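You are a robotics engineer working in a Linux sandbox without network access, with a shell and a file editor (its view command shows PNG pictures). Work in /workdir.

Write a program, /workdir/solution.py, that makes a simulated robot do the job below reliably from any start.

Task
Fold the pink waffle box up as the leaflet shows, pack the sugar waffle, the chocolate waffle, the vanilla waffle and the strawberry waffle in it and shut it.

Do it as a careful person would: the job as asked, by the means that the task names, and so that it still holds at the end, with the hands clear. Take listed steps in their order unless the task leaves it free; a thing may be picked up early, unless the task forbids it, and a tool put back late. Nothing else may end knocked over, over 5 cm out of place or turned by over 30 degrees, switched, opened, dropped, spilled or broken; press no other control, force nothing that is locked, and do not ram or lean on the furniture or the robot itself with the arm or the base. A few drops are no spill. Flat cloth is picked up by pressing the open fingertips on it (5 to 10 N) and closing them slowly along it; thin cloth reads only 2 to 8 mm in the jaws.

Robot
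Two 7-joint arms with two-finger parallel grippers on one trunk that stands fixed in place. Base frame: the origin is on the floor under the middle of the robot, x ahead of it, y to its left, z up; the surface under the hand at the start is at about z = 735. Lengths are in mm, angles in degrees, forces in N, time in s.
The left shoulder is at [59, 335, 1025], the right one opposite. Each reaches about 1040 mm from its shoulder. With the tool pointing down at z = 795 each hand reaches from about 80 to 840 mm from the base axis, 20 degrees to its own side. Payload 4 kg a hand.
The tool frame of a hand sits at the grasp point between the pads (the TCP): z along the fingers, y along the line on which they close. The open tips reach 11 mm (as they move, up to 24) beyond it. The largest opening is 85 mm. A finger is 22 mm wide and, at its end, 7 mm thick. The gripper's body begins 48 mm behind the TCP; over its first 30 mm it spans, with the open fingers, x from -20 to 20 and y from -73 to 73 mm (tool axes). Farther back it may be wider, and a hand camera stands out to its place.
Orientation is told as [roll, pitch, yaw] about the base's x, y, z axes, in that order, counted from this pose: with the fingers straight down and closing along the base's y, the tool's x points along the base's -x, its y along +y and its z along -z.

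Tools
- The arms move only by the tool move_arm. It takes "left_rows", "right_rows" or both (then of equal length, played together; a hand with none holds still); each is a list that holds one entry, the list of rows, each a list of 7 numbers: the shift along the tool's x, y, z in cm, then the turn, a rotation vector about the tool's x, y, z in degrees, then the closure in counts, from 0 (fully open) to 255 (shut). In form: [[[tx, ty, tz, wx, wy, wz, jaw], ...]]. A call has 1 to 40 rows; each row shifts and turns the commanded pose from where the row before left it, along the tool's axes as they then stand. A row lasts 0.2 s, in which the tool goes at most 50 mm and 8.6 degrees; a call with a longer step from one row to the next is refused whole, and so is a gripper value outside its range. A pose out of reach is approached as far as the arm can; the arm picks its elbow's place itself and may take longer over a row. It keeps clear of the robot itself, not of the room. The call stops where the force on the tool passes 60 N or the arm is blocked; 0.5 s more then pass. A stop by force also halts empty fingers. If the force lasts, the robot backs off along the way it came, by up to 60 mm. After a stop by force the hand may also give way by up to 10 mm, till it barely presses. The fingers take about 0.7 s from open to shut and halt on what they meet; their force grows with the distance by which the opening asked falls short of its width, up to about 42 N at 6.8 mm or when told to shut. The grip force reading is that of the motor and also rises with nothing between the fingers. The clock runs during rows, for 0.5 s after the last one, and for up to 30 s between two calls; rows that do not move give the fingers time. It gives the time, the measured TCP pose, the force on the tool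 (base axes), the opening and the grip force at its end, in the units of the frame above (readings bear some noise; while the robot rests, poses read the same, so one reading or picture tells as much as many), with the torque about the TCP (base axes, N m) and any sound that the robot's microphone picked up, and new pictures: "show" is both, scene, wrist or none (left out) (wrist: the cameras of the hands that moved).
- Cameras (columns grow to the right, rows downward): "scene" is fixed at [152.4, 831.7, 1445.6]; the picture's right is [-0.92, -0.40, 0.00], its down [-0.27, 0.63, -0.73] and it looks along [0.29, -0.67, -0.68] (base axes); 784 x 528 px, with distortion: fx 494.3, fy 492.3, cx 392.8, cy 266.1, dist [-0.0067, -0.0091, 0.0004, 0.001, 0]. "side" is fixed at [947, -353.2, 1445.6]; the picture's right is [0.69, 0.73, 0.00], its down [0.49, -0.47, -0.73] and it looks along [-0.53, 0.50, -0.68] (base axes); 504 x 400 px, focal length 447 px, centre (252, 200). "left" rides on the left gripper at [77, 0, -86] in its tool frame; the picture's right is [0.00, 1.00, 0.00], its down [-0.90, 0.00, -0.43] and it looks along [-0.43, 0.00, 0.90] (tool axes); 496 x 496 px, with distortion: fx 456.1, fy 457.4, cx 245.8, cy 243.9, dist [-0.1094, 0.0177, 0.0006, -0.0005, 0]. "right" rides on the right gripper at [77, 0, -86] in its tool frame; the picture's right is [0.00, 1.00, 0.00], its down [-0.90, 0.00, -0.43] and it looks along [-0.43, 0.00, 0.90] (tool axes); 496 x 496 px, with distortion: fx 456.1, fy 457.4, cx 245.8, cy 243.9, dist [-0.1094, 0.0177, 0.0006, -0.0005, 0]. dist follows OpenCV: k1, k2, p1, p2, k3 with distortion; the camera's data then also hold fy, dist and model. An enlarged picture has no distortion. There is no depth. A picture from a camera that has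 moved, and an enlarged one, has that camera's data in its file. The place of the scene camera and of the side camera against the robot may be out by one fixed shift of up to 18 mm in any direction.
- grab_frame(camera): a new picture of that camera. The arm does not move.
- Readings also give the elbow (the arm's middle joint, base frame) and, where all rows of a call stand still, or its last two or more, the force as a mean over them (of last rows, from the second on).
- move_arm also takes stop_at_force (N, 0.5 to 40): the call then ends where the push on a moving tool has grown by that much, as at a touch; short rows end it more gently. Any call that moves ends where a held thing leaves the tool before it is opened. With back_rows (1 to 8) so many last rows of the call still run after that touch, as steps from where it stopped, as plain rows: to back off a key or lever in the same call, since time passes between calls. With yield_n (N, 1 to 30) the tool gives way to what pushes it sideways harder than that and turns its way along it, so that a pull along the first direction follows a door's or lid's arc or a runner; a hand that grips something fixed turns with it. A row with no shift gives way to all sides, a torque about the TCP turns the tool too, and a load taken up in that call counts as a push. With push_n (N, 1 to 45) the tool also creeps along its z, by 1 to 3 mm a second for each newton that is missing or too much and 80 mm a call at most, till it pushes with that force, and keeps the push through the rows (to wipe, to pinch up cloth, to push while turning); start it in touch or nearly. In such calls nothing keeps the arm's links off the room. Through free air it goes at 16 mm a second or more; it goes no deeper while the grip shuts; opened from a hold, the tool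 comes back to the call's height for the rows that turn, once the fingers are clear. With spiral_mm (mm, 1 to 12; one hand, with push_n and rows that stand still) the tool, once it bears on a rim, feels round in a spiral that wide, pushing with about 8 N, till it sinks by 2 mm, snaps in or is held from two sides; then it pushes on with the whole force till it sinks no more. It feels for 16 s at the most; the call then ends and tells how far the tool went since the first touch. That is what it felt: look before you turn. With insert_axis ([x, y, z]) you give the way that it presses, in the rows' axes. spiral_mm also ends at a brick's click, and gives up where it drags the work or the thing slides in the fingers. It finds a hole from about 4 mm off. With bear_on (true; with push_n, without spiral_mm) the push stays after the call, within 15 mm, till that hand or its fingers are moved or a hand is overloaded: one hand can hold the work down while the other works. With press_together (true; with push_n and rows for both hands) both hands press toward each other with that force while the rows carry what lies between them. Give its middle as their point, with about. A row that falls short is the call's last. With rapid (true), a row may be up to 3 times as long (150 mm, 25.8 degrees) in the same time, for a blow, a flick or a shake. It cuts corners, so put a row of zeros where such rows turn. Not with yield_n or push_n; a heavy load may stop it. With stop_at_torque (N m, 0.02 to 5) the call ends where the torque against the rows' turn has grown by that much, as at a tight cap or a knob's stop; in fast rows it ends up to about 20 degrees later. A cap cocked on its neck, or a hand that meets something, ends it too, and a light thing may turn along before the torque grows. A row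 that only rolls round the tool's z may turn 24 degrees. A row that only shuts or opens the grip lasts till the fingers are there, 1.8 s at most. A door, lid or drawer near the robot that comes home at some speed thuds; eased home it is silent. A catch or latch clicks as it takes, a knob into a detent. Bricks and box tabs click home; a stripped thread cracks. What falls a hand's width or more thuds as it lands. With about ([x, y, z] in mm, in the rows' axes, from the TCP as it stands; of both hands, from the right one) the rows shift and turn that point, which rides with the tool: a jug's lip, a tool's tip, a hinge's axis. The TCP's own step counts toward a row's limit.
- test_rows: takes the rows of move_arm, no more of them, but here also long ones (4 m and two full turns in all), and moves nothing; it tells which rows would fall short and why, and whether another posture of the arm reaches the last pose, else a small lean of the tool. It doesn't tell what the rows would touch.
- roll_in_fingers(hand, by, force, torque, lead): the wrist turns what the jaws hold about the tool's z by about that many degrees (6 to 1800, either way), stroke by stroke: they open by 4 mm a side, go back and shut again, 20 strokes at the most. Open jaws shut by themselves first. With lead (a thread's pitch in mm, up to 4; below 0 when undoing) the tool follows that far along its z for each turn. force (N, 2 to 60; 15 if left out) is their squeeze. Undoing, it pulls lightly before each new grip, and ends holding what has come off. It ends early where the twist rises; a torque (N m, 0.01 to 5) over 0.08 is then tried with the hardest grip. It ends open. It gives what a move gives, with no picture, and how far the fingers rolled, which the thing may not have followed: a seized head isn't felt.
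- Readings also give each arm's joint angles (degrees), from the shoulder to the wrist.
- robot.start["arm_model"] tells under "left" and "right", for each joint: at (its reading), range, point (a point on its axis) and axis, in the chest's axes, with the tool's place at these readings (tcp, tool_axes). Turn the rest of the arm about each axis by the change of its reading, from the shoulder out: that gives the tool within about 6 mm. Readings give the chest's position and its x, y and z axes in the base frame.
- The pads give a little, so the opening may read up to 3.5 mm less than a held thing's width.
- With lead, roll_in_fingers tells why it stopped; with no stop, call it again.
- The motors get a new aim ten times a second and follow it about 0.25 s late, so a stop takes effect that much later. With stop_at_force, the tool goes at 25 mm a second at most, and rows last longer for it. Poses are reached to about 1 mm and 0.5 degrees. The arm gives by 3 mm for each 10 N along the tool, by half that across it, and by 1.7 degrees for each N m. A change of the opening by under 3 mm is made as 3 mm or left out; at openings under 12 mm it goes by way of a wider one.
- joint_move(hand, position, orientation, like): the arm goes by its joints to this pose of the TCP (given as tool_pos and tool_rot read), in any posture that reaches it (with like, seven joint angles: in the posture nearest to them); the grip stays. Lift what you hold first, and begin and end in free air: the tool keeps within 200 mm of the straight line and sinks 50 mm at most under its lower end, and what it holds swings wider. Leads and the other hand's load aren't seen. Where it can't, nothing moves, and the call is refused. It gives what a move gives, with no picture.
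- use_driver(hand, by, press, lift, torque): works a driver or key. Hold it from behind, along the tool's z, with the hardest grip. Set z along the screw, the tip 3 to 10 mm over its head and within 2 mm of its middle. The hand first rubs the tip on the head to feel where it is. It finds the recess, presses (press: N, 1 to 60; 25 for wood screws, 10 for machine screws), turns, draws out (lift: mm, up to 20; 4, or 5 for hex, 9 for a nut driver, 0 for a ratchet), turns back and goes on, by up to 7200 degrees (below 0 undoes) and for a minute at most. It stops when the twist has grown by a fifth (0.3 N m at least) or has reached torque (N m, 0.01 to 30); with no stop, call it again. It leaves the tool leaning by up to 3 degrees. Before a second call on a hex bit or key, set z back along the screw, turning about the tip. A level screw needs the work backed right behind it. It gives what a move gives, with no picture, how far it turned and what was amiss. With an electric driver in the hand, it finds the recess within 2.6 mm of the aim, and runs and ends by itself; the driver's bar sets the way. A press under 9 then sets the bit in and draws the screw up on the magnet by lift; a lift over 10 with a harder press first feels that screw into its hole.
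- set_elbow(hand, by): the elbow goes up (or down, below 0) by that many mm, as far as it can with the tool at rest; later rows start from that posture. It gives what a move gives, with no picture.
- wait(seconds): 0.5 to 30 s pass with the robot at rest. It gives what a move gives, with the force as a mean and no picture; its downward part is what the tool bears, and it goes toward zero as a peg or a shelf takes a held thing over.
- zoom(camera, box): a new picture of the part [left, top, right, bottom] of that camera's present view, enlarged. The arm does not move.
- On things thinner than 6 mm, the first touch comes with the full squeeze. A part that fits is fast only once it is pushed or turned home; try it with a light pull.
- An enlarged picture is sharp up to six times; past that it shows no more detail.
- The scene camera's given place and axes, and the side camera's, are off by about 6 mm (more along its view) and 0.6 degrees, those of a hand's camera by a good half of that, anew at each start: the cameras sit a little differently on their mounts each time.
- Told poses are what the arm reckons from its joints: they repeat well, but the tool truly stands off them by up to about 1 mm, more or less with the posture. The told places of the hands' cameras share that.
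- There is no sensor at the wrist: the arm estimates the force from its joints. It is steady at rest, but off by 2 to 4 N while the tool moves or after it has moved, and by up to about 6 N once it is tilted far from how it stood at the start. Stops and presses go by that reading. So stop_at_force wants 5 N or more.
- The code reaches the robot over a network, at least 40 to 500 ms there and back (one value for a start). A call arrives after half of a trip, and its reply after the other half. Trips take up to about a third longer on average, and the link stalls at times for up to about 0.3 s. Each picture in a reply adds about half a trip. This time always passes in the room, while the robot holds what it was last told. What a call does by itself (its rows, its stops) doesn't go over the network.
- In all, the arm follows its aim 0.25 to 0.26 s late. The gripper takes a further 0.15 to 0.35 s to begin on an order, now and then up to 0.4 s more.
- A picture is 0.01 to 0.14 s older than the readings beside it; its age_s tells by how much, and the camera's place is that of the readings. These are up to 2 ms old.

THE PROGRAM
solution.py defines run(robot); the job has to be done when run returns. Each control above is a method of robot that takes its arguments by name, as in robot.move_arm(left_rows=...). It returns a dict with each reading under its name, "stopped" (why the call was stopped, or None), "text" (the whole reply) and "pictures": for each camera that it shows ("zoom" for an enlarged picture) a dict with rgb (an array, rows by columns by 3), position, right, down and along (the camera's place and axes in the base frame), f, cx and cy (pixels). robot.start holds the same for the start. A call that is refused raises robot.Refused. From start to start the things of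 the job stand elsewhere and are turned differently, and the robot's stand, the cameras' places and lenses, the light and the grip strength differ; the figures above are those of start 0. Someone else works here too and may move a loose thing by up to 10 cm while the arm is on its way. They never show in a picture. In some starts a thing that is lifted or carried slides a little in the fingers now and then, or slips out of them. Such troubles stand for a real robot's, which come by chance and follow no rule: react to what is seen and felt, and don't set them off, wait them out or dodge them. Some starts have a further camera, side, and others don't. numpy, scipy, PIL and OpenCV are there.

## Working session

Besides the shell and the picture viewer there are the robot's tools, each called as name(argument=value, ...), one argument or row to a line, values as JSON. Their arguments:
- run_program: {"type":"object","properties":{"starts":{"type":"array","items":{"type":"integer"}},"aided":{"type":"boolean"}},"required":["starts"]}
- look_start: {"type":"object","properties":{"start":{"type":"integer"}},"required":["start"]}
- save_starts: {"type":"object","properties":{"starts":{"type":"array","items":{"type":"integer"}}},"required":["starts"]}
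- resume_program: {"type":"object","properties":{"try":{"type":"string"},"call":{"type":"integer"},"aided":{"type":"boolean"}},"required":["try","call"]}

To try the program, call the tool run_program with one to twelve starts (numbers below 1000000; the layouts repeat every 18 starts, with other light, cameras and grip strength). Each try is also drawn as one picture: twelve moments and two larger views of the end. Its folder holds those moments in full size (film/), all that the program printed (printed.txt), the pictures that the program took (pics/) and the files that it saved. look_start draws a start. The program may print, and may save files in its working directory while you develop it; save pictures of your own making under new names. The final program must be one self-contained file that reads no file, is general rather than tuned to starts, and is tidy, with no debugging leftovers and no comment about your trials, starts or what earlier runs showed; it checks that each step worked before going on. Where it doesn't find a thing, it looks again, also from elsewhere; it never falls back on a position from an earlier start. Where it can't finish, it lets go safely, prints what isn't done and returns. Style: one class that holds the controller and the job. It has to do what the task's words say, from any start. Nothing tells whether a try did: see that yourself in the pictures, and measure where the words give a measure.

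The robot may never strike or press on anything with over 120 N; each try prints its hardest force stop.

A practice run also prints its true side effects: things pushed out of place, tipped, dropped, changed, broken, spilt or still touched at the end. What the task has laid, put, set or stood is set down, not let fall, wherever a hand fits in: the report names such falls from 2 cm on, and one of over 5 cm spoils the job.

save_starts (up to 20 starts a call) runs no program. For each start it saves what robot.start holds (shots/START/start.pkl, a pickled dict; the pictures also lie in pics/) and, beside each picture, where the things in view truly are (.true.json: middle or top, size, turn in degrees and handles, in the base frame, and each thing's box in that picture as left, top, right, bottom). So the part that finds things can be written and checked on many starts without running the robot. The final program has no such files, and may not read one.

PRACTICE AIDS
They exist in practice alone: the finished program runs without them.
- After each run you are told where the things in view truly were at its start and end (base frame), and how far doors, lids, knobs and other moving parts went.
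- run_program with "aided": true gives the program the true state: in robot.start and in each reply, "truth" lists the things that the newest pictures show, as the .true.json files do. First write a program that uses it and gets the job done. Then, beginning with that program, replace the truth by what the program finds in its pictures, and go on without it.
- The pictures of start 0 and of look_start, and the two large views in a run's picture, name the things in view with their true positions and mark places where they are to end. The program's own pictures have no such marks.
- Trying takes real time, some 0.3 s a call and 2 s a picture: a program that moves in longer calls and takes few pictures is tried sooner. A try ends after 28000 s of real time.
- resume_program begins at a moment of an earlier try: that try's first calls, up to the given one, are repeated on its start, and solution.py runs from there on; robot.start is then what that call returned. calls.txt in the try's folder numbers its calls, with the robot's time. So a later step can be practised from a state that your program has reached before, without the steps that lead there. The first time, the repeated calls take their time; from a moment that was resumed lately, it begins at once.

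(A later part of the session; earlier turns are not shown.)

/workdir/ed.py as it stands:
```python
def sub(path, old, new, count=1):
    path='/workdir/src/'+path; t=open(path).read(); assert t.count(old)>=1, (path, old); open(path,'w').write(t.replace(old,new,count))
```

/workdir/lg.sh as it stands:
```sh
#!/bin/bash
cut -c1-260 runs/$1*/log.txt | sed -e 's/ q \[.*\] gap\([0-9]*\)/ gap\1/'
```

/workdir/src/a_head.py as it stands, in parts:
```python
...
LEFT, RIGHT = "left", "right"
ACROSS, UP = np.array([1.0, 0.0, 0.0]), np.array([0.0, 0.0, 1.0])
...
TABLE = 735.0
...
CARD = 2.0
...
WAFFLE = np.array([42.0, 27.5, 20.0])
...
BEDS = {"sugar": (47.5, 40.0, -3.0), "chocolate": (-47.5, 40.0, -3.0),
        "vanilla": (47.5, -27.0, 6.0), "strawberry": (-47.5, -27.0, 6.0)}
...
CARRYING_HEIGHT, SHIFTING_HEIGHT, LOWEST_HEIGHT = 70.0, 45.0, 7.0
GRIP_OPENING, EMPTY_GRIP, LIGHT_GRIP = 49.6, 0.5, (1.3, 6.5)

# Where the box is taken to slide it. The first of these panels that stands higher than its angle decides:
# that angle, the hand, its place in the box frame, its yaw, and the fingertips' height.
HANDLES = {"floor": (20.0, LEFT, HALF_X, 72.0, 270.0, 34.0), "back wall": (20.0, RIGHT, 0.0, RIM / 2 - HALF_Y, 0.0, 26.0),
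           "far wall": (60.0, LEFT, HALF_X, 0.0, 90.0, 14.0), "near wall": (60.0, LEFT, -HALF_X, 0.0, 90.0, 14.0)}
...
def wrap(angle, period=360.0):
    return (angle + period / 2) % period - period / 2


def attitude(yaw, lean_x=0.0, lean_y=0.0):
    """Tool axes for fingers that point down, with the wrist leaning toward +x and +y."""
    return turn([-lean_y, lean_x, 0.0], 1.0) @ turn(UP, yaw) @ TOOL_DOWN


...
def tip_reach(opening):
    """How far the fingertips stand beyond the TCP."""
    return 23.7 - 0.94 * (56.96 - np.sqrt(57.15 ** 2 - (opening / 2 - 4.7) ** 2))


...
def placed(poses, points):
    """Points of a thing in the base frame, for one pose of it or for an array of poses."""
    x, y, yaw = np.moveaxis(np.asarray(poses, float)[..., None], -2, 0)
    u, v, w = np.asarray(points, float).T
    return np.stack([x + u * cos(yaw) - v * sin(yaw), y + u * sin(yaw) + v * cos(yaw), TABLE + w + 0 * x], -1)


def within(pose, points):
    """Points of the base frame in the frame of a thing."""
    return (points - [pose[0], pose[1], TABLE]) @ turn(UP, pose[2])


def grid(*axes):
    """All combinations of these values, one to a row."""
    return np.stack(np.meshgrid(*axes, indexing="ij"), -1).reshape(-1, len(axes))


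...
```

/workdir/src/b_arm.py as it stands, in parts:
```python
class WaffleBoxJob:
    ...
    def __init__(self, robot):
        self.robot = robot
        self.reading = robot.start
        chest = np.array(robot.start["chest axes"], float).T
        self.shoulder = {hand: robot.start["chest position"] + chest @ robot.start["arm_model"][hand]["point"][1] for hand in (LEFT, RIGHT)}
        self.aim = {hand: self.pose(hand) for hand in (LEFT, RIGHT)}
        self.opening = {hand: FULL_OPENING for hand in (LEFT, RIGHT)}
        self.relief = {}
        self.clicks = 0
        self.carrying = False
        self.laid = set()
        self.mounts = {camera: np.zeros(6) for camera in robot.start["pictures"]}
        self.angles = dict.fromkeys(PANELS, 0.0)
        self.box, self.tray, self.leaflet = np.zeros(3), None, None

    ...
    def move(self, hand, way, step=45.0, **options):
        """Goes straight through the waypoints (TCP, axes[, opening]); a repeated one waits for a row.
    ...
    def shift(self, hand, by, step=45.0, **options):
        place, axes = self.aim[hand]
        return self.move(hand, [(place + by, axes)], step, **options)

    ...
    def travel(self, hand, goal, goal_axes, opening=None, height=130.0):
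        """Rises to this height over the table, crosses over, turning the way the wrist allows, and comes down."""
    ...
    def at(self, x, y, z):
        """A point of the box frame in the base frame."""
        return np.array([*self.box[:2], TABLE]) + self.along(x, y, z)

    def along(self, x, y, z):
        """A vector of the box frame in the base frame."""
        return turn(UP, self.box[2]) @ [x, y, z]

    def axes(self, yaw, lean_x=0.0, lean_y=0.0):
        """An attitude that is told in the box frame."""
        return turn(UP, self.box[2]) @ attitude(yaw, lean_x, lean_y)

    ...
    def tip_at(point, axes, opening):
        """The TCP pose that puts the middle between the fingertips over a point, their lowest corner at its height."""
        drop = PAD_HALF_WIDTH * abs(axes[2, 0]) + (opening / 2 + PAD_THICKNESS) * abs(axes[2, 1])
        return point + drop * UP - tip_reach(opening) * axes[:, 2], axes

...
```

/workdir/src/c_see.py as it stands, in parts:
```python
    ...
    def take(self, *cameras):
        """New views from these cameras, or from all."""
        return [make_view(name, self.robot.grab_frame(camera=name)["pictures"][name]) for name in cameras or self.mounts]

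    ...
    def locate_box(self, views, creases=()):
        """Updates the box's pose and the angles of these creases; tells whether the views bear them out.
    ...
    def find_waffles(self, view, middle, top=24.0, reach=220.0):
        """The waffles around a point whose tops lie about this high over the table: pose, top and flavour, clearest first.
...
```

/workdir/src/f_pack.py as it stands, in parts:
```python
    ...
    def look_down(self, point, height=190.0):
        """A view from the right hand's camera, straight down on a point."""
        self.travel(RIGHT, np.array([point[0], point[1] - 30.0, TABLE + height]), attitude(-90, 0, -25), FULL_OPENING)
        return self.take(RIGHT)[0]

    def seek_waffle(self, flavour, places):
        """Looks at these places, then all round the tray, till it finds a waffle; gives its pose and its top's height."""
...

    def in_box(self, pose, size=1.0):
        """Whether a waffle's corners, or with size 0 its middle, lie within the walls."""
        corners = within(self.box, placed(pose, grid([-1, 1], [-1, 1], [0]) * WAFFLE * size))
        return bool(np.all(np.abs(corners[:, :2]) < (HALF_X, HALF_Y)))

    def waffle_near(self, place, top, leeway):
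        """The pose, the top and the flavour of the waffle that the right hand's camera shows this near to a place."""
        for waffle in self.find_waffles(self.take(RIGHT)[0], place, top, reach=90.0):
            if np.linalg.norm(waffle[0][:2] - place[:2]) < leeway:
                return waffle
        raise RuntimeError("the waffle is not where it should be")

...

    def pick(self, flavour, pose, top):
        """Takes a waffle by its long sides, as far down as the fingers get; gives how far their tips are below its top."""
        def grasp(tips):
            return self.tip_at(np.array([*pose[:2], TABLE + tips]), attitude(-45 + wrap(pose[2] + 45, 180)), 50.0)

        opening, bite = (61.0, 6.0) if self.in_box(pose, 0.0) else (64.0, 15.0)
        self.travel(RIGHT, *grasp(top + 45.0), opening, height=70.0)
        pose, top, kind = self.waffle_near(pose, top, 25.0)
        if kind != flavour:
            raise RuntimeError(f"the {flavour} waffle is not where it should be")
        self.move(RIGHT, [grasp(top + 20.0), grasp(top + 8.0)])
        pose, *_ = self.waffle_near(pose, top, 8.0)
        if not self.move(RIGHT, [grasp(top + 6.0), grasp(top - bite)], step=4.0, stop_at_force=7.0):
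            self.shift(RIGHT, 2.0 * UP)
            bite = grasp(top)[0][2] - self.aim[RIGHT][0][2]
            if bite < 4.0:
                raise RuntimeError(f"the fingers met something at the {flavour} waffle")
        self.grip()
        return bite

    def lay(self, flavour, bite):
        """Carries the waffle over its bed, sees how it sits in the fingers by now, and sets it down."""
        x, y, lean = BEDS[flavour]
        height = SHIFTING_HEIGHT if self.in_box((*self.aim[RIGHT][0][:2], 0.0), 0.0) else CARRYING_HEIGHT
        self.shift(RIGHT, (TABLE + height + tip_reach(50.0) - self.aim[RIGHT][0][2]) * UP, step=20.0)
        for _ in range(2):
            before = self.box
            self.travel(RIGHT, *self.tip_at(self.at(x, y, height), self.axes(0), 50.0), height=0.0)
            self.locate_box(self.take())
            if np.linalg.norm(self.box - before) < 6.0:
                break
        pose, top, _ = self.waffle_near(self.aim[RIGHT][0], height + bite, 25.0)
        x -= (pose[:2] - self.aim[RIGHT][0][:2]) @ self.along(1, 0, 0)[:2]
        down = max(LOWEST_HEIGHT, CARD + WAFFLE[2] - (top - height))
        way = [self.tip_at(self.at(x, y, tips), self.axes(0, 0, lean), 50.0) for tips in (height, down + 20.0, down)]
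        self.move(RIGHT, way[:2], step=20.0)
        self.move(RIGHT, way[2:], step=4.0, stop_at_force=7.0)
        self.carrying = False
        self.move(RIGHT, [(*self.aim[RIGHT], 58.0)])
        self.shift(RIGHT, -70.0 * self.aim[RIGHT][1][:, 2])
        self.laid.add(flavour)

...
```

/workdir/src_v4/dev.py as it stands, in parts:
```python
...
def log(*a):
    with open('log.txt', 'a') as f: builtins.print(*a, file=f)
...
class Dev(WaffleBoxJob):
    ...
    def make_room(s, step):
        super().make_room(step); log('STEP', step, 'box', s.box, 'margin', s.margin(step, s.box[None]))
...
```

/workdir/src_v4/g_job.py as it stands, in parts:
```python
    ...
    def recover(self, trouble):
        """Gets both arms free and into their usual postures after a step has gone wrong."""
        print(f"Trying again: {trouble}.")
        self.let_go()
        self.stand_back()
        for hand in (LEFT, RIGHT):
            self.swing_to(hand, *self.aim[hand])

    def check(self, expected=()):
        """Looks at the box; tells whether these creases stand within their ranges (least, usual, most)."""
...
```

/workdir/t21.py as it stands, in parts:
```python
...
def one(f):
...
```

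```bash
cd /workdir; cat src/e_lid.py; ls runs/066_start2026 | head -20; grep -v "^     >" runs/066_start2026/log.txt | cut -c1-200 | head -70
```

```text
    def take_body(self, lean):
        """Takes the box by its far wall, with this lean, to rock its body about the back crease.

        Gives a function for the left hand's pose, of the floor's angle and of how far the hand is raised.
        """
        axes, hinge = self.axes(270, 0, lean), self.at(0, HALF_Y, CARD / 2)
        place = self.at(HALF_X, 60, 20) - tip_reach(0.0) * axes[:, 2]

        def pose(angle, raised=0.0):
            swing = turn(axes[:, 1], -angle)
            return hinge + swing @ (place - hinge) + raised * UP, swing @ axes

        first = pose(self.angles["floor"])
        self.travel(RIGHT, self.at(-20, -350, 235), self.axes(-90, 0, -35), FULL_OPENING)
        self.approach(LEFT, *first, 30.0)
        self.move(LEFT, [(*first, 0.0)] * 5)
        return pose

    def make_back(self):
        """Folds the back wall against the ears, with the table behind it; the box is left resting on its flat lid.

        The left hand rocks the body up and keeps the crease down, and the right one pushes the floor fully upright.
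        """
        pose = self.take_body(-43.0)
        clear, home = (self.tip_at(self.at(0, y, 115), self.axes(-90, 0, -35), FULL_OPENING) for y in (-110.0, HALF_Y - 4.0))
        self.move(LEFT, [pose(*stop) for stop in np.linspace((self.angles["floor"], 0.0), (90.0, -9.0), 24)])
        self.move(RIGHT, [clear])
        self.move(RIGHT, [home], step=10.0)
        self.rest(8.0)
        self.move(RIGHT, [clear], step=20.0)
        self.move(LEFT, [pose(*stop) for stop in np.linspace((90.0, -9.0), (44.0, 0.0), 12)])
        self.move(LEFT, [(*pose(44.0), 30.0)] * 4 + [pose(44.0, 75.0)])

    def set_upright(self):
        if self.angles["floor"] > 20.0:
            pose = self.take_body(-10.0)
            self.move(LEFT, [pose(angle) for angle in np.linspace(self.angles["floor"], 0.0, 12)])
            self.move(LEFT, [(*pose(0.0), 30.0)] * 4 + [pose(0.0, 75.0)])

    def hold_lid(self, x, y, against, aside):
        """Holds the lid down with the right hand, once the left one has gone aside to this place and yaw."""
        if self.angles["back wall"] > 20.0:
            self.make_back()
            self.check(ON_LID)
        self.travel(LEFT, self.at(*aside[:2], 95), self.axes(aside[2]), 55.0, height=70.0)
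        self.hold(RIGHT, x, y, self.axes(-90, 0, -36), against=against)

    def make_wing(self, side):
        middle = LID_Y + 95.0
        self.hold_lid(-62 if side > 0 else 25, middle - 10, (0 if side > 0 else 3, 0), (side * 175, middle, 0))
        self.fold_flap(LEFT, (side * LID_HALF_X, middle), (side, 0), WING, 155.0, 0.0, opening=55.0)

    def make_flap(self):
        """Creases the lid's flap only so far that it still springs against the front wall, which keeps the lid shut."""
        self.hold_lid(0, 195, (0, 3), (0, 370, 270))
        self.fold_flap(LEFT, (0, LID_Y + LID), (0, 1), FLAP, 103.0, 270.0)

    def lid_pusher(self, angle, gap=0.0):
        """The pose in which the left hand's front finger holds the lid at this angle to the table.

        Up to 90 degrees the back wall swings with the lid. Toward the end the finger comes straight down,
        and the hand's other finger passes behind the back wall, with this gap.
        """
        lean, opening = 33.0, 76.0
        axes = self.axes(180, 0, lean)
        wall, reach = min(angle, 90.0), opening * cos(lean) - 1.0 - gap
        radius = min(140.0, reach / max(-cos(angle), 1e-6))
        contact = np.array([HALF_Y + WALL * cos(wall) + radius * cos(angle) + sin(angle),
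                            CARD / 2 + WALL * sin(wall) + radius * sin(angle) - cos(angle)])
        corner = opening / 2 + PAD_THICKNESS * (angle < 180.0 - lean)
        middle = contact + corner * np.array([cos(lean), -sin(lean)])
        return self.at(0, *middle) - tip_reach(opening) * axes[:, 2], axes, opening

    def flap_pusher(self, lid, slope, radius=28.0):
        """The pose in which the right hand's fingertips hold the flap at this slope, with the lid this far open."""
        lean = 28.0
        axes = self.axes(-90, 0, -lean)
        root = np.array([HALF_Y - LID * cos(lid), CARD / 2 + WALL + LID * sin(lid)])
        contact = root - radius * np.array([cos(slope), sin(slope)]) - [1.0, 0.0]
        middle = contact - PAD_HALF_WIDTH * np.array([cos(lean), sin(lean)])
        return self.at(0, *middle) - tip_reach(FULL_OPENING) * axes[:, 2], axes

    def shut_lid(self):
        """Brings the lid over, tucks its flap in behind the front wall and presses it home."""
        self.hold(RIGHT, 0, -HALF_Y + 1.0, self.axes(-90, 0, -28), push=12.0, level=WALL - 1, height=90.0)
        place, axes, opening = self.lid_pusher(22.0)
        self.travel(LEFT, place + self.along(0, 50, 0), axes, opening, height=190.0)
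        self.move(LEFT, [self.lid_pusher(a, 4.0) for a in np.arange(22.0, 123.0, 4.0)])
        self.lift_off(RIGHT)
        self.move(RIGHT, [self.flap_pusher(24.0, 10.0, 75.0)])
        self.move(LEFT, [self.lid_pusher(a, 4.0) for a in np.arange(126.0, 157.0, 3.0)] + [self.lid_pusher(156.0)])
        self.move(RIGHT, [self.flap_pusher(24.0, slope) for slope in np.arange(10.0, 91.0, 5.0)] + [self.flap_pusher(22.0, 88.0, 27.0)])
        for lid, radius in ((20.0, 30.0), (16.0, 30.0), (13.0, 24.0), (10.0, 16.0)):
            self.move(LEFT, [self.lid_pusher(180.0 - lid)])
            self.move(RIGHT, [self.flap_pusher(lid, 88.0, radius)])
        self.angles["flap"] = 85.0
        self.shift(RIGHT, self.along(0, -70, 30))
        self.move(LEFT, [self.lid_pusher(a) for a in np.arange(172.0, 186.0, 2.0)], stop_at_force=12.0)
        self.rest(6.0)
        self.shift(LEFT, self.along(0, 10, 20), step=5.0)
calls.txt
film
film.png
log.txt
pics
printed.txt
shot_0314.pkl
shot_0323.pkl
shot_0325.pkl
shot_0327.pkl
shot_0329.pkl
shot_0331.pkl
shot_0353.pkl
shot_0355.pkl
shot_0357.pkl
shot_0359.pkl
shot_0361.pkl
shot_0371.pkl
shot_0372.pkl
shot_0378.pkl
DRAG ['right', 0.0, -82.65, 0.0, 26.0] [482.5 130.   -0.1] -> [456. 138.   0.]
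#310 703s r tip [ -0.1 -86.8  72.7] lag [ 0.1  0.1 -0.2] att [0 0 0] F [-1.5 -0.2 -1.9] w45.3 g0.1 q [ 21  54 -41  77  37  63 113] gap357 
== #314 packing ok=True box [482.3 129.9  -0.2] err [-0.7  1.1 -0.2] len 4120 wood [0 0 0 0] rim=90/83.8 iwa=90/95.3 cpu0.5
#315 708s r tip [  0.  -86.4  28.5] lag [ 0.4 -0.2 -0. ] att [0 0 0] F [ 1.6 -0.8 -0.7] w45.3 g0.0 q [ 21  57 -39  79  39  58 111] gap358 
#316 711s r tip [ -0.1 -82.2  25.9] lag [ 0.5 -0.4 -0.1] att [0 0 0] F [ 0.6 -0.8 -1. ] w8.1 g43.6 q [ 22  57 -39  78  39  58 111] gap353 
#317 714s r tip [  0.2 -82.6  28.9] lag [ 0.2 -0.  -0.4] att [0 0 0] F [-0.6  0.7 -1. ] w45.0 g0.0 q [ 24  56 -39  82  39  56 108] gap347 
#318 716s l tip [ -0.3 225.7 239.7] lag [ 0.3 -0.1  0.8] att [90  0 25] F [-2.1  0.3  0.2] w85.2 g0.1 q [-34  22 -14  97 -19  71 118] gap356 
#319 720s r tip [  -0.2 -113.2  227.3] lag [ 0.2 -0.8 -0.9] att [-90   0 -35] F [-2.1  0.  -1.1] w84.9 g0.1 q [ -8  33 -48 100  -9  38  66] gap450 
== #323 packing ok=True box [456.5 139.5  -0.2] err [-0.5  1.3 -0.2] len 4220 wood [0 0 0 0] rim=90/83.6 iwa=90/95.5 cpu0.5
    waffle box leaflet [686.7 202.7  -2.1] true None
STEP packing box [456.5 139.5  -0.2] margin [19.5]
#324 726s r tip [  0.2 -25.  180.4] lag [-0.  -0.6  0.1] att [-90   0 -25] F [-0.3 -1.3 -1.5] w84.9 g0.1 q [ 19  38 -32  87   2  41  47] gap347 
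   waffles
#326 729s r tip [   9.8 -284.7  220.8] lag [ 1.4 -0.3 -0.3] att [-90   0 -25] F [-1.3  2.  -1. ] w84.9 g0.0 q [-25  27 -44 102  -7  51  79] gap603 
   waffles vani [ 516.7 -169.4  102.7] top 24 err [ 0.7 -1.4 -0.3  0. ] stra [ 442.7 -187.7  106.7] top 24 err [-0.3 -1.7 -0.3  0. ] suga [489.4 -58.3 105.7] top 24 err [ 0.4 -0.3 -0.3  0. ] choc [414
#328 733s r tip [  33.3 -197.    72.2] lag [ 0.3 -0.6 -0.3] att [-74   0   0] F [-0.8  1.2  0.2] w63.5 g0.0 q [ 17  44 -25  91  22  51  56] gap470 
   waffles suga [490.1 -58.6 105.4] top 24 err [ 1.1 -0.6 -0.6  0. ] choc [428.4 -59.  101.3] top 24 err [12.4 17.   0.3  0. ]
#330 735s r tip [  34.  -198.    35.3] lag [ 0.4 -0.1 -0.4] att [-75   0   0] F [-0.7 -0.  -1.9] w63.5 g0.0 q [ 19  47 -23  92  23  46  54] gap469 
   waffles suga [490.1 -58.6 105.7] top 24 err [ 1.1 -0.6 -0.3  0. ]
#332 739s r tip [  34.3 -198.2   12.4] lag [ 0.1  0.1 -0.5] att [-74   0   0] F [-0.2  0.7  0.1] w63.5 g0.1 q [ 19  49 -22  93  25  43  53] gap470 
#333 740s r tip [  34.2 -198.2   10.5] lag [ 0.2  0.1 -0.4] att [-74   0   0] F [-0.2  0.6 -0.1] w55.5 g0.1 q [ 19  49 -22  93  25  43  53] gap470 
#334 742s r tip [  34.2 -198.2   10.2] lag [ 0.2  0.1 -1.1] att [-74   0   0] F [-0.   0.5  1.3] w50.5 g2.5 q [ 19  49 -22  93  25  43  53] gap470 
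#336 745s r tip [  34.6 -198.2   71. ] lag [-0.2  0.2 -0.9] att [-74   0   0] F [ 0.1 -2.  -2.4] w50.5 g2.1 q [ 18  43 -24  91  22  51  56] gap471 
#337 749s r tip [47.6 40.6 70.1] lag [-0.1 -0.7 -0. ] att [0 0 0] F [-0.9  1.4 -2.3] w50.5 g1.3 q [ 38  67 -38  42  36  79 116] gap235 
DROP sugar
#338 750s r tip [47.9 40.  72.6] lag [-0.4  0.  -0.4] att [0 0 0] F [-0.7  1.4 -1.6] w60.5 g0.1 q [ 38  67 -38  42  36  79 116] gap237 
PRINT Trying again: a waffle has slipped out of the fingers.
#340 753s l tip [ -1.5 224.3 239.7] lag [0. 0. 0.] att [90  0 25] F [-1.9  1.1  1. ] w85.2 g0.1 q [-34  22 -14  97 -19  71 118] gap237 
#341 754s l tip [ -1.4 224.3 239.7] lag [-0.1 -0.   0. ] att [90  0 25] F [-1.8  1.2  1. ] w85.2 g0.0 q [-34  22 -14  97 -19  71 118] gap237 
#342 756s r tip [47.9 39.8 75.7] lag [0. 0. 0.] att [0 0 0] F [-0.7  1.5 -1.7] w72.5 g0.1 q [ 38  67 -38  42  36  79 116] gap237 
#343 757s r tip [47.3 40.3 94.2] lag [ 0.6 -0.5  0.7] att [0 0 0] F [ 0.8  0.7 -3.4] w71.9 g0.1 q [ 38  66 -38  41  35  81 117] gap236 
#344 759s l tip [ -0.6 225.6 240.8] lag [ 0.6  0.  -0.3] att [90  0 25] F [-1.8 -0.2  0.1] w85.2 g0.2 q [-34  22 -14  96 -19  72 118] gap236 
#345 763s r tip [   0.9 -114.3  226.2] lag [-0.9  0.3  0.2] att [-90   0 -35] F [-2.  -1.1 -2.3] w85.2 g0.0 q [ -9  34 -49 100  -8  38  65] gap450 
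#346 765s l tip [  0.3 225.5 240.2] lag [-0.4  0.1  0.3] att [90  0 25] F [-1.8  0.2 -0.4] w85.2 g0.1 q [-53  28 -44  96  -5  69 104] gap450 
#347 767s r tip [   0.  -114.7  226.2] lag [-0.   0.7  0.2] att [-90   0 -35] F [-1.6 -0.2 -0.9] w85.2 g0.1 q [-10  34 -50 100  -6  38  63] gap451 
#348 768s l tip [  0.3 225.4 240.1] lag [-0.4  0.2  0.4] att [90  0 25] F [-1.7  0.1 -0.3] w85.2 g0.0 q [-53  28 -44  96  -5  69 104] gap450 
#349 770s r tip [  -0.2 -113.6  226.3] lag [ 0.2 -0.4  0.1] att [-90   0 -35] F [-1.4  0.1 -0.8] w85.2 g0.1 q [-10  34 -50 100  -6  38  63] gap450 
== #353 packing ok=True box [456.6 139.5  -0.2] err [-0.4  1.3 -0.2] len 4275 wood [0 0 0 1] rim=90/83.6 iwa=90/95.5 cpu0.5
#354 776s r tip [  0.4 -24.6 180.9] lag [-0.3 -1.  -0.4] att [-90   0 -25] F [-1.1 -0.1 -1.7] w85.2 g0.1 q [ 18  39 -34  87   4  42  45] gap349 
   waffles suga [503.9 178.2 179.3] top 22 err [-0.1 -0.8 -0.7  0. ]
#356 778s r tip [ 48.1  15.1 221.2] lag [-0.6 -0.8 -0.7] att [-90   0 -25] F [-2.8 -0.6 -2.6] w85.2 g0.1 q [ 22  44 -32  69   5  55  44] gap309 
   waffles suga [503.1 178.  179.3] top 24 err [-0.9 -1.  -0.7  2. ]
#358 784s r tip [47.1 39.5 69.2] lag [-0.6 -0.9  0.1] att [-1  0  0] F [-1.   0.3 -1.6] w61.1 g0.0 q [ 38  67 -36  43  34  78 117] gap237 
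   waffles suga [503.7 178.3 179.3] top 22 err [-0.3 -0.7 -0.7  0. ]
#360 786s r tip [47.3 39.6 32. ] lag [-0.2 -0.7  0.3] att [-1  0  0] F [ 0.5  0.1 -0.6] w61.1 g0.0 q [ 38  69 -35  45  34  74 116] gap238 
   waffles suga [504.3 178.6 179.3] top 22 err [ 0.3 -0.4 -0.7  0. ]
#362 789s r tip [48.  39.5 18.2] lag [-0.3 -0.3  0.1] att [-1  0  0] F [ 1.3  0.2 -1.5] w61.1 g0.0 q [ 38  70 -35  45  34  72 116] gap237 
#363 790s r tip [48.  40.  17.7] lag [-0.3 -0.8 -0.5] att [-1  0  0] F [ 1.5  0.1 -1.5] w56.1 g0.0 q [ 38  70 -35  45  34  72 116] gap237 
#364 792s r tip [48.1 39.9 17.3] lag [-0.4 -0.7 -1.6] att [-1  0  0] F [0.7 0.4 1. ] w48.0 g4.0 q [ 38  70 -35  45  34  72 116] gap238 
#366 795s r tip [48.4 40.5 45.1] lag [-0.7 -1.3 -0.4] att [-1  0  0] F [-0.8  0.3 -2.3] w48.0 g3.4 q [ 38  68 -35  44  34  75 116] gap237 
#367 796s r tip [48.3 40.2 44.5] lag [-0.7 -0.2  0.2] att [0 0 0] F [-0.9  0.7 -2.1] w48.0 g3.3 q [ 38  68 -35  44  34  75 117] gap237 
== #371 packing ok=True box [456.  140.   -0.4] err [-1.1  1.3 -0.4] len 3375 wood [ 0 10  1  3] rim=90/83.6 iwa=90/95.5 cpu0.5
   waffles suga [502.5 179.4 179.6] top 51 err [-1.5 -0.6 -0.4  1. ]
#373 803s r tip [49.5 40.7 37.8] lag [-0.3 -0.7 -0.5] att [ 0  0 -3] F [-0.5 -0.7  0.5] w48.0 g3.3 q [ 36  67 -38  49  35  70 116] gap251 
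#374 805s r tip [49.4 41.2 18.1] lag [-0.2 -1.2 -0.8] att [ 0  0 -3] F [-2.4 -0.   2. ] w48.0 g3.8 q [ 36  69 -38  49  36  68 115] gap252 
#375 806s r tip [49.5 40.8 19.7] lag [-0.3 -0.9 -0.5] att [ 0  0 -3] F [-1.4 -0.8  0. ] w58.0 g0.1 q [ 36  69 -38  49  36  68 115] gap252 
#376 808s r tip [49.9 37.  89.7] lag [-0.6 -0.8 -0.6] att [ 0  0 -3] F [ 0.6 -0.6 -3.2] w57.7 g0.0 q [ 35  64 -39  46  34  75 117] gap253 
#377 812s r tip [  0.8 -25.4 180.8] lag [-0.7 -0.2 -0.3] att [-90   0 -25] F [-1.3  0.9 -0.7] w85.2 g0.1 q [ 18  39 -33  87   3  42  46] gap349 
   waffles suga [505.  178.7 179. ] top 22 err [ 0.  -0.3 -1.   0. ]
#379 815s r tip [  12.7 -285.3  220.9] lag [-0.2 -0.2 -0.4] att [-90   0 -25] F [-0.5  0.3 -1.3] w85.2 g0.2 q [-26  28 -48 102  -4  51  76] gap604 
   waffles vani [ 516.7 -169.7  103. ] top 24 err [ 0.7 -1.7  0.   0. ] stra [ 442.4 -187.7  106.7] top 24 err [-0.6 -1.7 -0.3  0. ] choc [414.4 -76.  100.4] top 24 err [-0.6  0.  -0.6  0. ]
#381 819s r tip [ -40.6 -215.6   72.4] lag [ 0.3 -0.6 -0.2] att [-79   0   0] F [ 0.3  0.3 -1. ] w64.5 g0.0 q [ 18  37 -26 106  23  43  44] gap490 
   waffles choc [416.1 -77.3 101.6] top 24 err [ 1.1 -1.3  0.6  0. ]
#383 822s r tip [ -38.9 -217.2   35.7] lag [ 0.3 -0.3 -0.5] att [-78   0   0] F [-0.1  0.8 -0.1] w64.5 g0.1 q [ 19  41 -24 107  25  37  43] gap492 
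   waffles choc [416.1 -77.6 101. ] top 24 err [ 1.1 -1.6  0.   0. ]
#385 825s r tip [ -38.5 -217.4   12.2] lag [-0.1 -0.4 -0. ] att [-79   0   0] F [ 0.3  0.1 -0.1] w64.5 g0.1 q [ 20  43 -22 108  27  34  41] gap492 
#386 827s r tip [ -38.5 -217.4   10.3] lag [-0.1 -0.4 -0. ] att [-79   0   0] F [0.3 0.  0. ] w56.4 g0.0 q [ 20  43 -22 108  27  34  41] gap492 
#387 828s r tip [ -38.6 -217.4    9.6] lag [-0.  -0.4 -0.6] att [-79   0   0] F [0.5 0.2 0.4] w49.9 g2.1 q [ 20  43 -22 108  27  34  41] gap492 
#389 832s r tip [ -38.4 -217.3   70.7] lag [-0.1 -0.4 -0.7] att [-79   0   0] F [-0.4 -0.7 -2.7] w49.9 g2.3 q [ 17  37 -26 106  23  43  45] gap492 
#390 835s r tip [-29.9 -20.1  69.8] lag [-0.2  0.1  0.2] att [-20   0   0] F [-0.2 -0.7 -0.6] w49.9 g2.0 q [ 32  55 -39  73  35  64  86] gap293 
```

```bash
cd /workdir; rm -rf src_v5; cp -r src src_v5; cat ed.py; cat > /tmp/e1.py <<'EOF'
import sys; sys.path.insert(0,'/workdir')
from ed import sub
sub('f_pack.py', '''        self.move(RIGHT, [grasp(top + 20.0), grasp(top + 8.0)])
''', '''        if not self.move(RIGHT, [grasp(top + 20.0), grasp(top + 8.0)], stop_at_force=10.0):
            raise RuntimeError(f"the fingers met something over the {flavour} waffle")
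''')
sub('f_pack.py', '''    def pick(self, flavour, pose, top):''', '''    def draw_off_wall(self, pose, top):
        """Slides a waffle toward the middle of the box, with the fingertips resting on it."""
        place = np.array([*pose[:2], TABLE + top])
        inward = self.at(0, 0, top) - place
        self.travel(RIGHT, *self.tip_at(place + 35.0 * UP, attitude(-45 + wrap(pose[2] - 45, 180)), 30.0), 30.0, height=70.0)
        self.shift(RIGHT, -37.0 * UP, step=3.0, stop_at_force=6.0)
        self.shift(RIGHT, 25.0 * inward / np.linalg.norm(inward), step=5.0, stop_at_force=8.0)
        self.shift(RIGHT, 50.0 * UP)

    def pick(self, flavour, pose, top):''')
old = open('/workdir/src/f_pack.py').read()
a = old.index('    def lay(self'); 
new = old[:a] + '''    def carry(self, x, y):
        """Takes the waffle to just over a place in the box, no higher than the walls make it necessary."""
        height = SHIFTING_HEIGHT if self.in_box((*self.aim[RIGHT][0][:2], 0.0), 0.0) else CARRYING_HEIGHT
        for _ in range(3):
            before = self.box
            self.shift(RIGHT, (TABLE + height + tip_reach(50.0) - self.aim[RIGHT][0][2]) * UP, step=20.0)
            self.travel(RIGHT, *self.tip_at(self.at(x, y, height), self.axes(0), 50.0), height=0.0)
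            free = self.shift(RIGHT, (SHIFTING_HEIGHT - height) * UP, stop_at_force=7.0)
            self.locate_box(self.take())
            if free and np.linalg.norm(self.box - before) < 6.0:
                return
            height = CARRYING_HEIGHT
        raise RuntimeError("the way into the box is not free")

    def lay(self, flavour, bite):
        """Carries the waffle over its bed, sees how it sits in the fingers by now, and sets it down."""
        x, y, lean = BEDS[flavour]
        self.carry(x, y)
        pose, top, _ = self.waffle_near(self.aim[RIGHT][0], SHIFTING_HEIGHT + bite, 25.0)
        x -= (pose[:2] - self.aim[RIGHT][0][:2]) @ self.along(1, 0, 0)[:2]
        down = max(LOWEST_HEIGHT, CARD + WAFFLE[2] - (top - SHIFTING_HEIGHT))
        way = [self.tip_at(self.at(x, y, tips), self.axes(0, 0, lean), 50.0) for tips in (SHIFTING_HEIGHT, down + 20.0, down)]
        self.move(RIGHT, way[:2], step=20.0)
        self.move(RIGHT, way[2:], step=4.0, stop_at_force=7.0)
        self.carrying = False
        self.move(RIGHT, [(*self.aim[RIGHT], 58.0)])
        self.shift(RIGHT, -70.0 * self.aim[RIGHT][1][:, 2])

    def packed(self):
        """The flavours of the waffles that lie flat in their beds."""
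        view, flat = self.look_down(self.at(0, 0, 0)), CARD + WAFFLE[2]
        return {flavour for pose, top, flavour in self.find_waffles(view, self.box, flat, reach=130.0)
                if self.in_box(pose) and top < flat + 8.0 and np.linalg.norm(pose[:2] - self.at(*BEDS[flavour])[:2]) < 15.0}

    def pack(self):
        """Packs the waffles one by one. One that is moved or slips, even into the box, is looked for and taken again."""
        tries, places = dict.fromkeys(BEDS, 0), []
        for _ in range(10):
            packed = self.packed()
            left = [flavour for flavour in BEDS if flavour not in packed]
            if not left:
                return
            flavour = min(left, key=lambda flavour: tries[flavour] // 3)
            tries[flavour] += 1
            try:
                pose, top = self.seek_waffle(flavour, places)
                if self.in_box(pose, 0.0) and not self.in_box(pose, FINGER_ROOM):
                    self.draw_off_wall(pose, top)
                    self.check()
                    continue
                self.lay(flavour, self.pick(flavour, pose, top))
                places = []
            except RuntimeError as trouble:
                places = [self.aim[RIGHT][0][:2]]
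                self.recover(trouble)
                self.check()
        raise RuntimeError(f"the {flavour} waffle did not get into the box")
'''
open('/workdir/src/f_pack.py','w').write(new)
sub('f_pack.py', '''    def in_box(self, pose, size=1.0):
        """Whether a waffle's corners, or with size 0 its middle, lie within the walls."""
        corners = within(self.box, placed(pose, grid([-1, 1], [-1, 1], [0]) * WAFFLE * size))''', '''    def in_box(self, pose, size=WAFFLE):
        """Whether a rectangle of this half size around a pose lies within the walls."""
        corners = within(self.box, placed(pose, grid([-1, 1], [-1, 1], [0]) * size))''')
sub('b_arm.py', '''        self.laid = set()
''', '')
sub('a_head.py', '''GRIP_OPENING, EMPTY_GRIP, LIGHT_GRIP = 49.6, 0.5, (1.3, 6.5)
''', '''GRIP_OPENING, EMPTY_GRIP, LIGHT_GRIP = 49.6, 0.5, (1.3, 6.5)

# How far from a waffle's middle the walls must be for the fingers to get down beside it.
FINGER_ROOM = np.array([12.0, 46.0, 0.0])
''')
EOF
python3 /tmp/e1.py
cat > exp_j.py <<'EOF'
DROPS = {'sugar': (20.0, -50.0, -5.0), 'vanilla': (40.0, -62.0, -20.0), 'strawberry': (-40.0, -55.0, -15.0)}
def script(j):
    lay = j.lay
    def dropping(fl, bite):
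        if fl in DROPS:
            x, y, yaw = DROPS.pop(fl)
            j.shift(RIGHT, (TABLE + 70 + tip_reach(50.0) - j.aim[RIGHT][0][2]) * UP, step=20.0)
            j.travel(RIGHT, *j.tip_at(j.at(x, y, 70), j.axes(yaw), 50.0), height=0.0); log('DROP', fl)
            j.move(RIGHT, [(*j.aim[RIGHT], 60.0)])
        lay(fl, bite)
    j.lay = dropping
    j.now = 'packing'; j.make_room('packing'); j.pack()
EOF
python3 build.py exp_j.py 060_start2027:setting_upright 060_start2026:setting_upright 056_start2024:setting_upright
```

```text
def sub(path, old, new, count=1):
    path='/workdir/src/'+path; t=open(path).read(); assert t.count(old)>=1, (path, old); open(path,'w').write(t.replace(old,new,count))
060_start2027 resume at call 312 551.3
060_start2026 resume at call 309 698.1
056_start2024 resume at call 308 588.7
```

resume_program(
  try="060_start2026",
  call=309,
  aided=true,
)

```text
start 2026: the program ran to its end; ended at 1172 s after 288 calls; force stops 0; side effects: vanilla waffle was let fall 3 cm into its place; strawberry waffle was let fall 4 cm into its place; picture: runs/067_start2026/film.png
truly, at the start (base frame, mm): pink waffle box middle [434.0, 232.0, 736.0], turned 28.0 degrees; sugar waffle middle [489.0, -58.0, 749.0], turned 106.0 degrees; pink waffle box inside top [433.0, 234.0, 737.0], turned 28.0 degrees; chocolate waffle middle [416.0, -76.0, 749.0], turned 101.0 degrees; vanilla waffle middle [516.0, -168.0, 749.0], turned 103.0 degrees; strawberry waffle middle [443.0, -186.0, 749.0], turned 107.0 degrees; pink waffle box front wall middle [486.0, 136.0, 736.0], turned to -0.0 degrees (shut 90.0, open 0.0); pink waffle box right side middle [549.0, 295.0, 736.0], turned to 0.0 degrees (shut 90.0, open 0.0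); pink waffle box wall top middle [499.0, 112.0, 736.0], turned to -0.0 degrees (shut 90.0, open 0.0); pink waffle box right front ear middle [602.0, 196.0, 736.0], turned to -0.0 degrees (shut 90.0, open 0.0); pink waffle box inner wall middle [512.0, 88.0, 736.0], turned to -0.0 degrees (shut 90.0, open 0.0); waffle tray middle [466.0, -122.0, 741.0], turned 14.0 degrees; pink waffle box back wall middle [382.0, 329.0, 736.0], turned to -0.0 degrees (shut 90.0, open 0.0); pink waffle box right back ear middle [497.0, 391.0, 736.0], turned to 0.0 degrees (shut 90.0, open 0.0); pink waffle box left side middle [319.0, 170.0, 736.0], turned to 0.0 degrees (shut 90.0, open 0.0); pink waffle box left front ear middle [372.0, 72.0, 736.0], turned to -0.0 degrees (shut 90.0, open 0.0)
truly, at the end (base frame, mm): pink waffle box middle [457.0, 139.0, 736.0], turned 0.0 degrees; sugar waffle middle [504.0, 181.0, 747.0], turned 179.0 degrees; pink waffle box inside top [457.0, 140.0, 737.0], turned 0.0 degrees; chocolate waffle middle [409.0, 180.0, 747.0], turned 179.0 degrees; vanilla waffle middle [510.0, 122.0, 747.0], turned -177.0 degrees; strawberry waffle middle [425.0, 109.0, 765.0], turned 165.0 degrees; pink waffle box lid flap middle [457.0, 394.0, 879.0], turned to 60.0 degrees (shut 90.0, open 0.0); pink waffle box lid middle [457.0, 330.0, 812.0], turned to -1.0 degrees (shut 90.0, open 0.0); pink waffle box wall top middle [457.0, 56.0, 785.0], turned to 83.8 degrees (shut 90.0, open 0.0); pink waffle box left lid wing middle [355.0, 322.0, 829.0], turned to 91.6 degrees (shut 90.0, open 0.0); pink waffle box right lid wing middle [560.0, 322.0, 829.0], turned to 87.4 degrees (shut 90.0, open 0.0); pink waffle box front wall middle [457.0, 53.0, 761.0],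 turned to 89.4 degrees (shut 90.0, open 0.0); pink waffle box inner wall middle [457.0, 59.0, 762.0], turned to 95.3 degrees (shut 90.0, open 0.0); pink waffle box right side middle [563.0, 139.0, 761.0], turned to 90.2 degrees (shut 90.0, open 0.0); pink waffle box left side middle [350.0, 139.0, 761.0], turned to 88.9 degrees (shut 90.0, open 0.0); pink waffle box back wall middle [457.0, 244.0, 751.0], turned to 36.3 degrees (shut 90.0, open 0.0)
truly, parts that move: pink waffle box front wall turns from 90 (shut) to 0 (open) degrees: -0 at the start, -0 to 89.5 on the way, 89.4 at the end; pink waffle box right side turns from 90 (shut) to 0 (open) degrees: 0 at the start, 0 to 90.2 on the way, 90.2 at the end; pink waffle box wall top turns from 90 (shut) to 0 (open) degrees: -0 at the start, -0 to 84.1 on the way, 83.8 at the end; pink waffle box right front ear turns from 90 (shut) to 0 (open) degrees: -0 at the start, -0 to -0 on the way, -0 at the end; pink waffle box inner wall turns from 90 (shut) to 0 (open) degrees: -0 at the start, -0 to 96.4 on the way, 95.3 at the end; pink waffle box back wall turns from 90 (shut) to 0 (open) degrees: -0 at the start, -0 to 36.4 on the way, 36.3 at the end; pink waffle box right back ear turns from 90 (shut) to 0 (open) degrees: 0 at the start, 0 to 86.5 on the way, 86.5 at the end; pink waffle box left side turns from 90 (shut) to 0 (open) degrees: 0 at the start, 0 to 88.9 on the way, 88.9 at the end
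Trying again: a waffle has slipped out of the fingers.
Trying again: a waffle has slipped out of the fingers.
Trying again: a waffle has slipped out of the fingers.
Trying again: the strawberry waffle is not to be found.
Trying again: the strawberry waffle is not to be found.
Trying again: the strawberry waffle is not to be found.
Trying again: the strawberry waffle is not to be found.
TROUBLE the strawberry waffle did not get into the box
```

```bash
cd /workdir; ./lg.sh 067_start2026 | grep -v " l tip" | grep -v "att \[-90" | awk '/DROP sugar/{p=1} p' | cut -c1-170 | head -64; ls runs/067_start2026/pics | tail -8
```

```text
DROP sugar
#338 752s r tip [ 20.2 -49.7  73.1] lag [-0.1 -0.3 -0.9] att [-5  0  0] F [-0.6  1.3 -1.1] w60.5 g0.0 gap321 
PRINT Trying again: a waffle has slipped out of the fingers.
#342 757s r tip [ 20.1 -49.8  76.2] lag [0. 0. 0.] att [-5  0  0] F [-0.5  1.4 -1.1] w72.5 g0.2 gap321 
#343 758s r tip [ 20.3 -49.8  94.8] lag [-0.2 -0.   0.1] att [-5  0  0] F [-0.8  1.5 -1.7] w71.9 g0.0 gap321 
== #353 packing ok=True box [456.1 140.2  -0.2] err [-0.7  1.4 -0.2] len 4345 wood [6 0 0 0] rim=90/83.8 iwa=90/95.3 cpu0.5
   waffles suga [476.1  91.9 175.7] top 22 err [ 1.1 -0.1 -0.3  0. ]
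   waffles suga [475.6  92.3 175.9] top 24 err [ 0.6  0.3 -0.1  2. ] vani [415.5 -54.7  99.9] top 42 err [-100.5  113.3   -3.1   18. ]
#358 784s r tip [ 19.8 -47.6  56.1] lag [-0.2 -0.2  0.9] att [-94   0   0] F [-1.1  0.4 -1.5] w30.4 g0.1 gap321 
#359 787s r tip [ 20.  -47.5  21. ] lag [-0.4 -0.3 -1. ] att [-94   0   0] F [-1.6  0.1 -1. ] w30.4 g0.1 gap321 
#360 790s r tip [ 10.  -24.   20.2] lag [ 0.1 -0.6 -0.2] att [-94   0   0] F [-0.4  0.4  0.8] w30.4 g0.4 gap296 
#361 791s r tip [ 10.  -25.2  70. ] lag [ 0.   0.6 -0. ] att [-94   0   0] F [ 0.5 -0.3 -2.4] w30.4 g0.0 gap298 
== #367 packing ok=True box [456.2 140.2  -0.2] err [-0.6  1.2 -0.2] len 4225 wood [1 0 0 0] rim=90/83.8 iwa=90/95.3 cpu0.5
   waffles suga [469.2 108.2 175.9] top 22 err [ 1.2  0.2 -0.1  0. ]
   waffles suga [468.9 108.3 175.9] top 24 err [ 0.9  0.3 -0.1  2. ] vani [411.9 -63.   99.9] top 24 err [-104.1  105.    -3.1    0. ]
#372 809s r tip [ 11.9 -31.7  69.9] lag [ 1.  -0.2 -0.6] att [-4  0  0] F [ 0.3 -0.6 -1.4] w61.1 g0.1 gap304 
   waffles suga [469.5 108.3  -3.9] top 22 err [1.5 0.3 0.1 0. ]
#374 813s r tip [ 13.7 -32.   32.7] lag [-0.2  0.1 -0.4] att [-4  0  0] F [-1.8  0.5 -1.3] w61.1 g0.0 gap305 
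   waffles suga [469.8 109.   -3.9] top 22 err [1.8 1.  0.1 0. ]
#376 816s r tip [ 13.5 -31.1  18.8] lag [ 0.3 -0.1 -0.5] att [-4  0  0] F [-0.3 -0.5  0.7] w61.1 g0.1 gap303 
#377 818s r tip [ 13.6 -31.   18.2] lag [ 0.2 -0.1 -0.9] att [-4  0  0] F [-0.3 -0.5  0.8] w56.4 g0.0 gap303 
#378 819s r tip [ 13.7 -30.6  17.5] lag [ 0.1 -0.5 -1.6] att [-4  0  0] F [-0.6 -0.8  3.1] w49.3 g3.2 gap304 
#380 822s r tip [ 14.  -31.8  45.5] lag [-0.2  0.7 -0.6] att [-4  0  0] F [-1.5  0.4  0.3] w49.3 g3.1 gap304 
#381 824s r tip [47.3 40.  44.8] lag [0.2 0.1 0.1] att [0 0 0] F [-0.   0.5  0.1] w49.3 g2.7 gap238 
#382 825s r tip [47.1 39.9 45.7] lag [ 0.4  0.2 -0.8] att [0 0 0] F [0.3 0.  0.4] w49.3 g3.0 gap238 
== #386 packing ok=True box [455.7 140.2  -0.4] err [-1.3  1.2 -0.4] len 3335 wood [ 0 10  0  4] rim=90/83.8 iwa=90/95.3 cpu0.5
   waffles suga [502.1 179.8 179.6] top 51 err [-0.9 -0.2 -0.4  0. ]
#388 832s r tip [49.3 40.1 38.4] lag [-0.1 -0.1 -0.9] att [ 0  0 -3] F [-0.1 -1.4 -2. ] w49.3 g2.9 gap252 
#389 834s r tip [49.4 39.9 18.3] lag [-0.2  0.1 -0.8] att [ 0  0 -3] F [-0.3 -0.  -1. ] w49.3 g2.5 gap253 
#390 835s r tip [49.3 39.8 20. ] lag [-0.1  0.1 -0.8] att [ 0  0 -3] F [-0.6 -0.  -0.9] w58.0 g0.0 gap253 
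#391 837s r tip [49.  35.7 90. ] lag [ 0.3  0.5 -0.9] att [ 0  0 -3] F [-0.7  1.2 -1.2] w58.0 g0.1 gap254 
   waffles suga [505.  178.9 179. ] top 22 err [ 1.  -1.1 -1.   0. ]
   waffles vani [ 516.4 -169.6  102.7] top 24 err [ 0.4 -1.6 -0.3  0. ] stra [ 442.7 -187.7  106.7] top 24 err [-0.3 -1.7 -0.3  0. ] choc [414.4 -76.  100.1] top 24 err [
#396 848s r tip [ -40.8 -216.    72.8] lag [ 1.  -0.4 -0.8] att [-80   0   0] F [ 0.7  0.8 -0.8] w63.9 g0.1 gap492 
   waffles choc [416.4 -77.6 101. ] top 24 err [ 1.4 -1.6  0.   0. ]
#398 852s r tip [ -38.4 -218.4   35.1] lag [ 0.6  0.3 -0.1] att [-79   0   0] F [ 0.3  1.1 -0.5] w63.9 g0.0 gap493 
   waffles choc [416.4 -77.3 101. ] top 24 err [ 1.4 -1.3  0.   0. ]
#400 855s r tip [ -38.7 -218.2   12.4] lag [ 0.9  0.4 -0.4] att [-79   0   0] F [-0.2 -0.1 -1.2] w63.9 g0.1 gap492 
#401 857s r tip [ -38.7 -218.3   10.9] lag [ 0.9  0.5 -0.7] att [-79   0   0] F [-0.3 -0.  -1.2] w56.1 g0.0 gap492 
#402 859s r tip [ -38.7 -218.2    9.9] lag [ 0.9  0.4 -1. ] att [-79   0   0] F [-0.4 -0.2 -0.6] w49.3 g2.2 gap493 
#404 862s r tip [ -38.4 -217.9   71. ] lag [ 0.6  0.2 -1.1] att [-79   0   0] F [ 0.  -0.3 -3.4] w49.3 g2.7 gap493 
#405 866s r tip [-48.1  40.3  69.7] lag [ 0.7 -0.3  0.2] att [0 0 0] F [ 0.  -0.8 -1.9] w49.3 g2.5 gap238 
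#406 868s r tip [-47.7  39.7  45.1] lag [ 0.3  0.3 -0.2] att [0 0 0] F [-1.3  0.3 -0.2] w49.3 g2.0 gap239 
== #410 packing ok=True box [456.2 140.2  -0.3] err [-0.7  1.2 -0.3] len 3475 wood [0 0 0 4] rim=90/83.8 iwa=90/95.3 cpu0.5
   waffles choc [407.  180.8  -0.7] top 60 err [0.  0.8 0.3 0. ]
#412 874s r tip [-46.8  40.2  29.3] lag [ 0.6 -0.2 -0.8] att [ 0  0 -3] F [-0.6 -0.1  0.6] w49.3 g2.1 gap252 
#413 876s r tip [-46.2  40.4   9.2] lag [-0.  -0.4 -0.7] att [ 0  0 -3] F [-0.3 -0.2  1.2] w49.3 g2.6 gap253 
#414 877s r tip [-46.2  40.2  10.9] lag [ 0.2 -0.2 -0.7] att [ 0  0 -3] F [-1.1 -0.5  0.7] w58.0 g0.1 gap255 
#415 879s r tip [-46.1  35.9  80.2] lag [ 0.1  0.4 -0.1] att [ 0  0 -3] F [ 0.5 -0.2 -0.4] w58.0 g0.0 gap255 
   waffles suga [504.9 178.9  -1. ] top 22 err [ 0.9 -1.1 -1.   0. ] choc [408.2 179.5 179. ] top 22 err [-0.8 -0.5  0.   0. ]
   waffles vani [ 516.7 -169.3  102.7] top 24 err [ 0.7 -1.3 -0.3  0. ] stra [ 442.7 -187.6  106.6] top 24 err [-0.3 -1.6 -0.4  0. ]
#420 890s r tip [  62.5 -309.3   73. ] lag [-0.1  0.2 -0.8] att [-77   0   0] F [-1.1 -0.1  0.3] w64.5 g0.1 gap585 
   waffles vani [ 517.3 -169.3  102.4] top 24 err [ 1.3 -1.3 -0.6  0. ] stra [ 443.7 -187.6  109. ] top 24 err [ 0.7 -1.6  2.   0. ]
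#422 894s r tip [  62.5 -309.1   35.5] lag [ 0.5  0.  -0.5] att [-77   0   0] F [ 0.8  0.7 -0.9] w63.9 g0.1 gap586 
   waffles vani [ 517.3 -169.3  102.7] top 24 err [ 1.3 -1.3 -0.3  0. ]
#424 897s r tip [  63.  -309.4   12.6] lag [-0.   0.3 -0.4] att [-77   0   0] F [ 0.3 -0.8  0. ] w64.5 g0.0 gap586 
#425 899s r tip [  63.1 -309.2   10.9] lag [-0.1  0.1 -0.6] att [-77   0   0] F [ 0.2 -0.9  0.1] w56.4 g0.0 gap586 
#426 900s r tip [  63.3 -309.1   10.2] lag [-0.3 -0.  -1.5] att [-77   0   0] F [ 0.5 -0.5  1.6] w48.0 g3.9 gap586 
#428 904s r tip [  62.6 -309.8   70.1] lag [ 0.4  0.7 -0.4] att [-77   0   0] F [-1.4  0.4 -1.9] w48.0 g3.4 gap586 
#429 907s r tip [ 39.5 -61.9  70.6] lag [ 0.6 -0.1 -0.9] att [-20   0   0] F [-1.3 -0.5 -3.2] w48.0 g3.7 gap336 
DROP vanilla
#430 908s r tip [ 39.8 -62.4  73.4] lag [ 0.3  0.4 -1.1] att [-20   0   0] F [-1.2 -0.6 -2.9] w60.8 g0.0 gap336 
PRINT Trying again: a waffle has slipped out of the fingers.
#434 914s r tip [ 39.7 -62.4  76.5] lag [0. 0. 0.] att [-20   0   0] F [-1.2 -0.5 -2.8] w72.8 g0.1 gap336 
646_scene.json
646_scene.png
647_right.json
647_right.png
648_left.json
648_left.png
649_side.json
649_side.png
```

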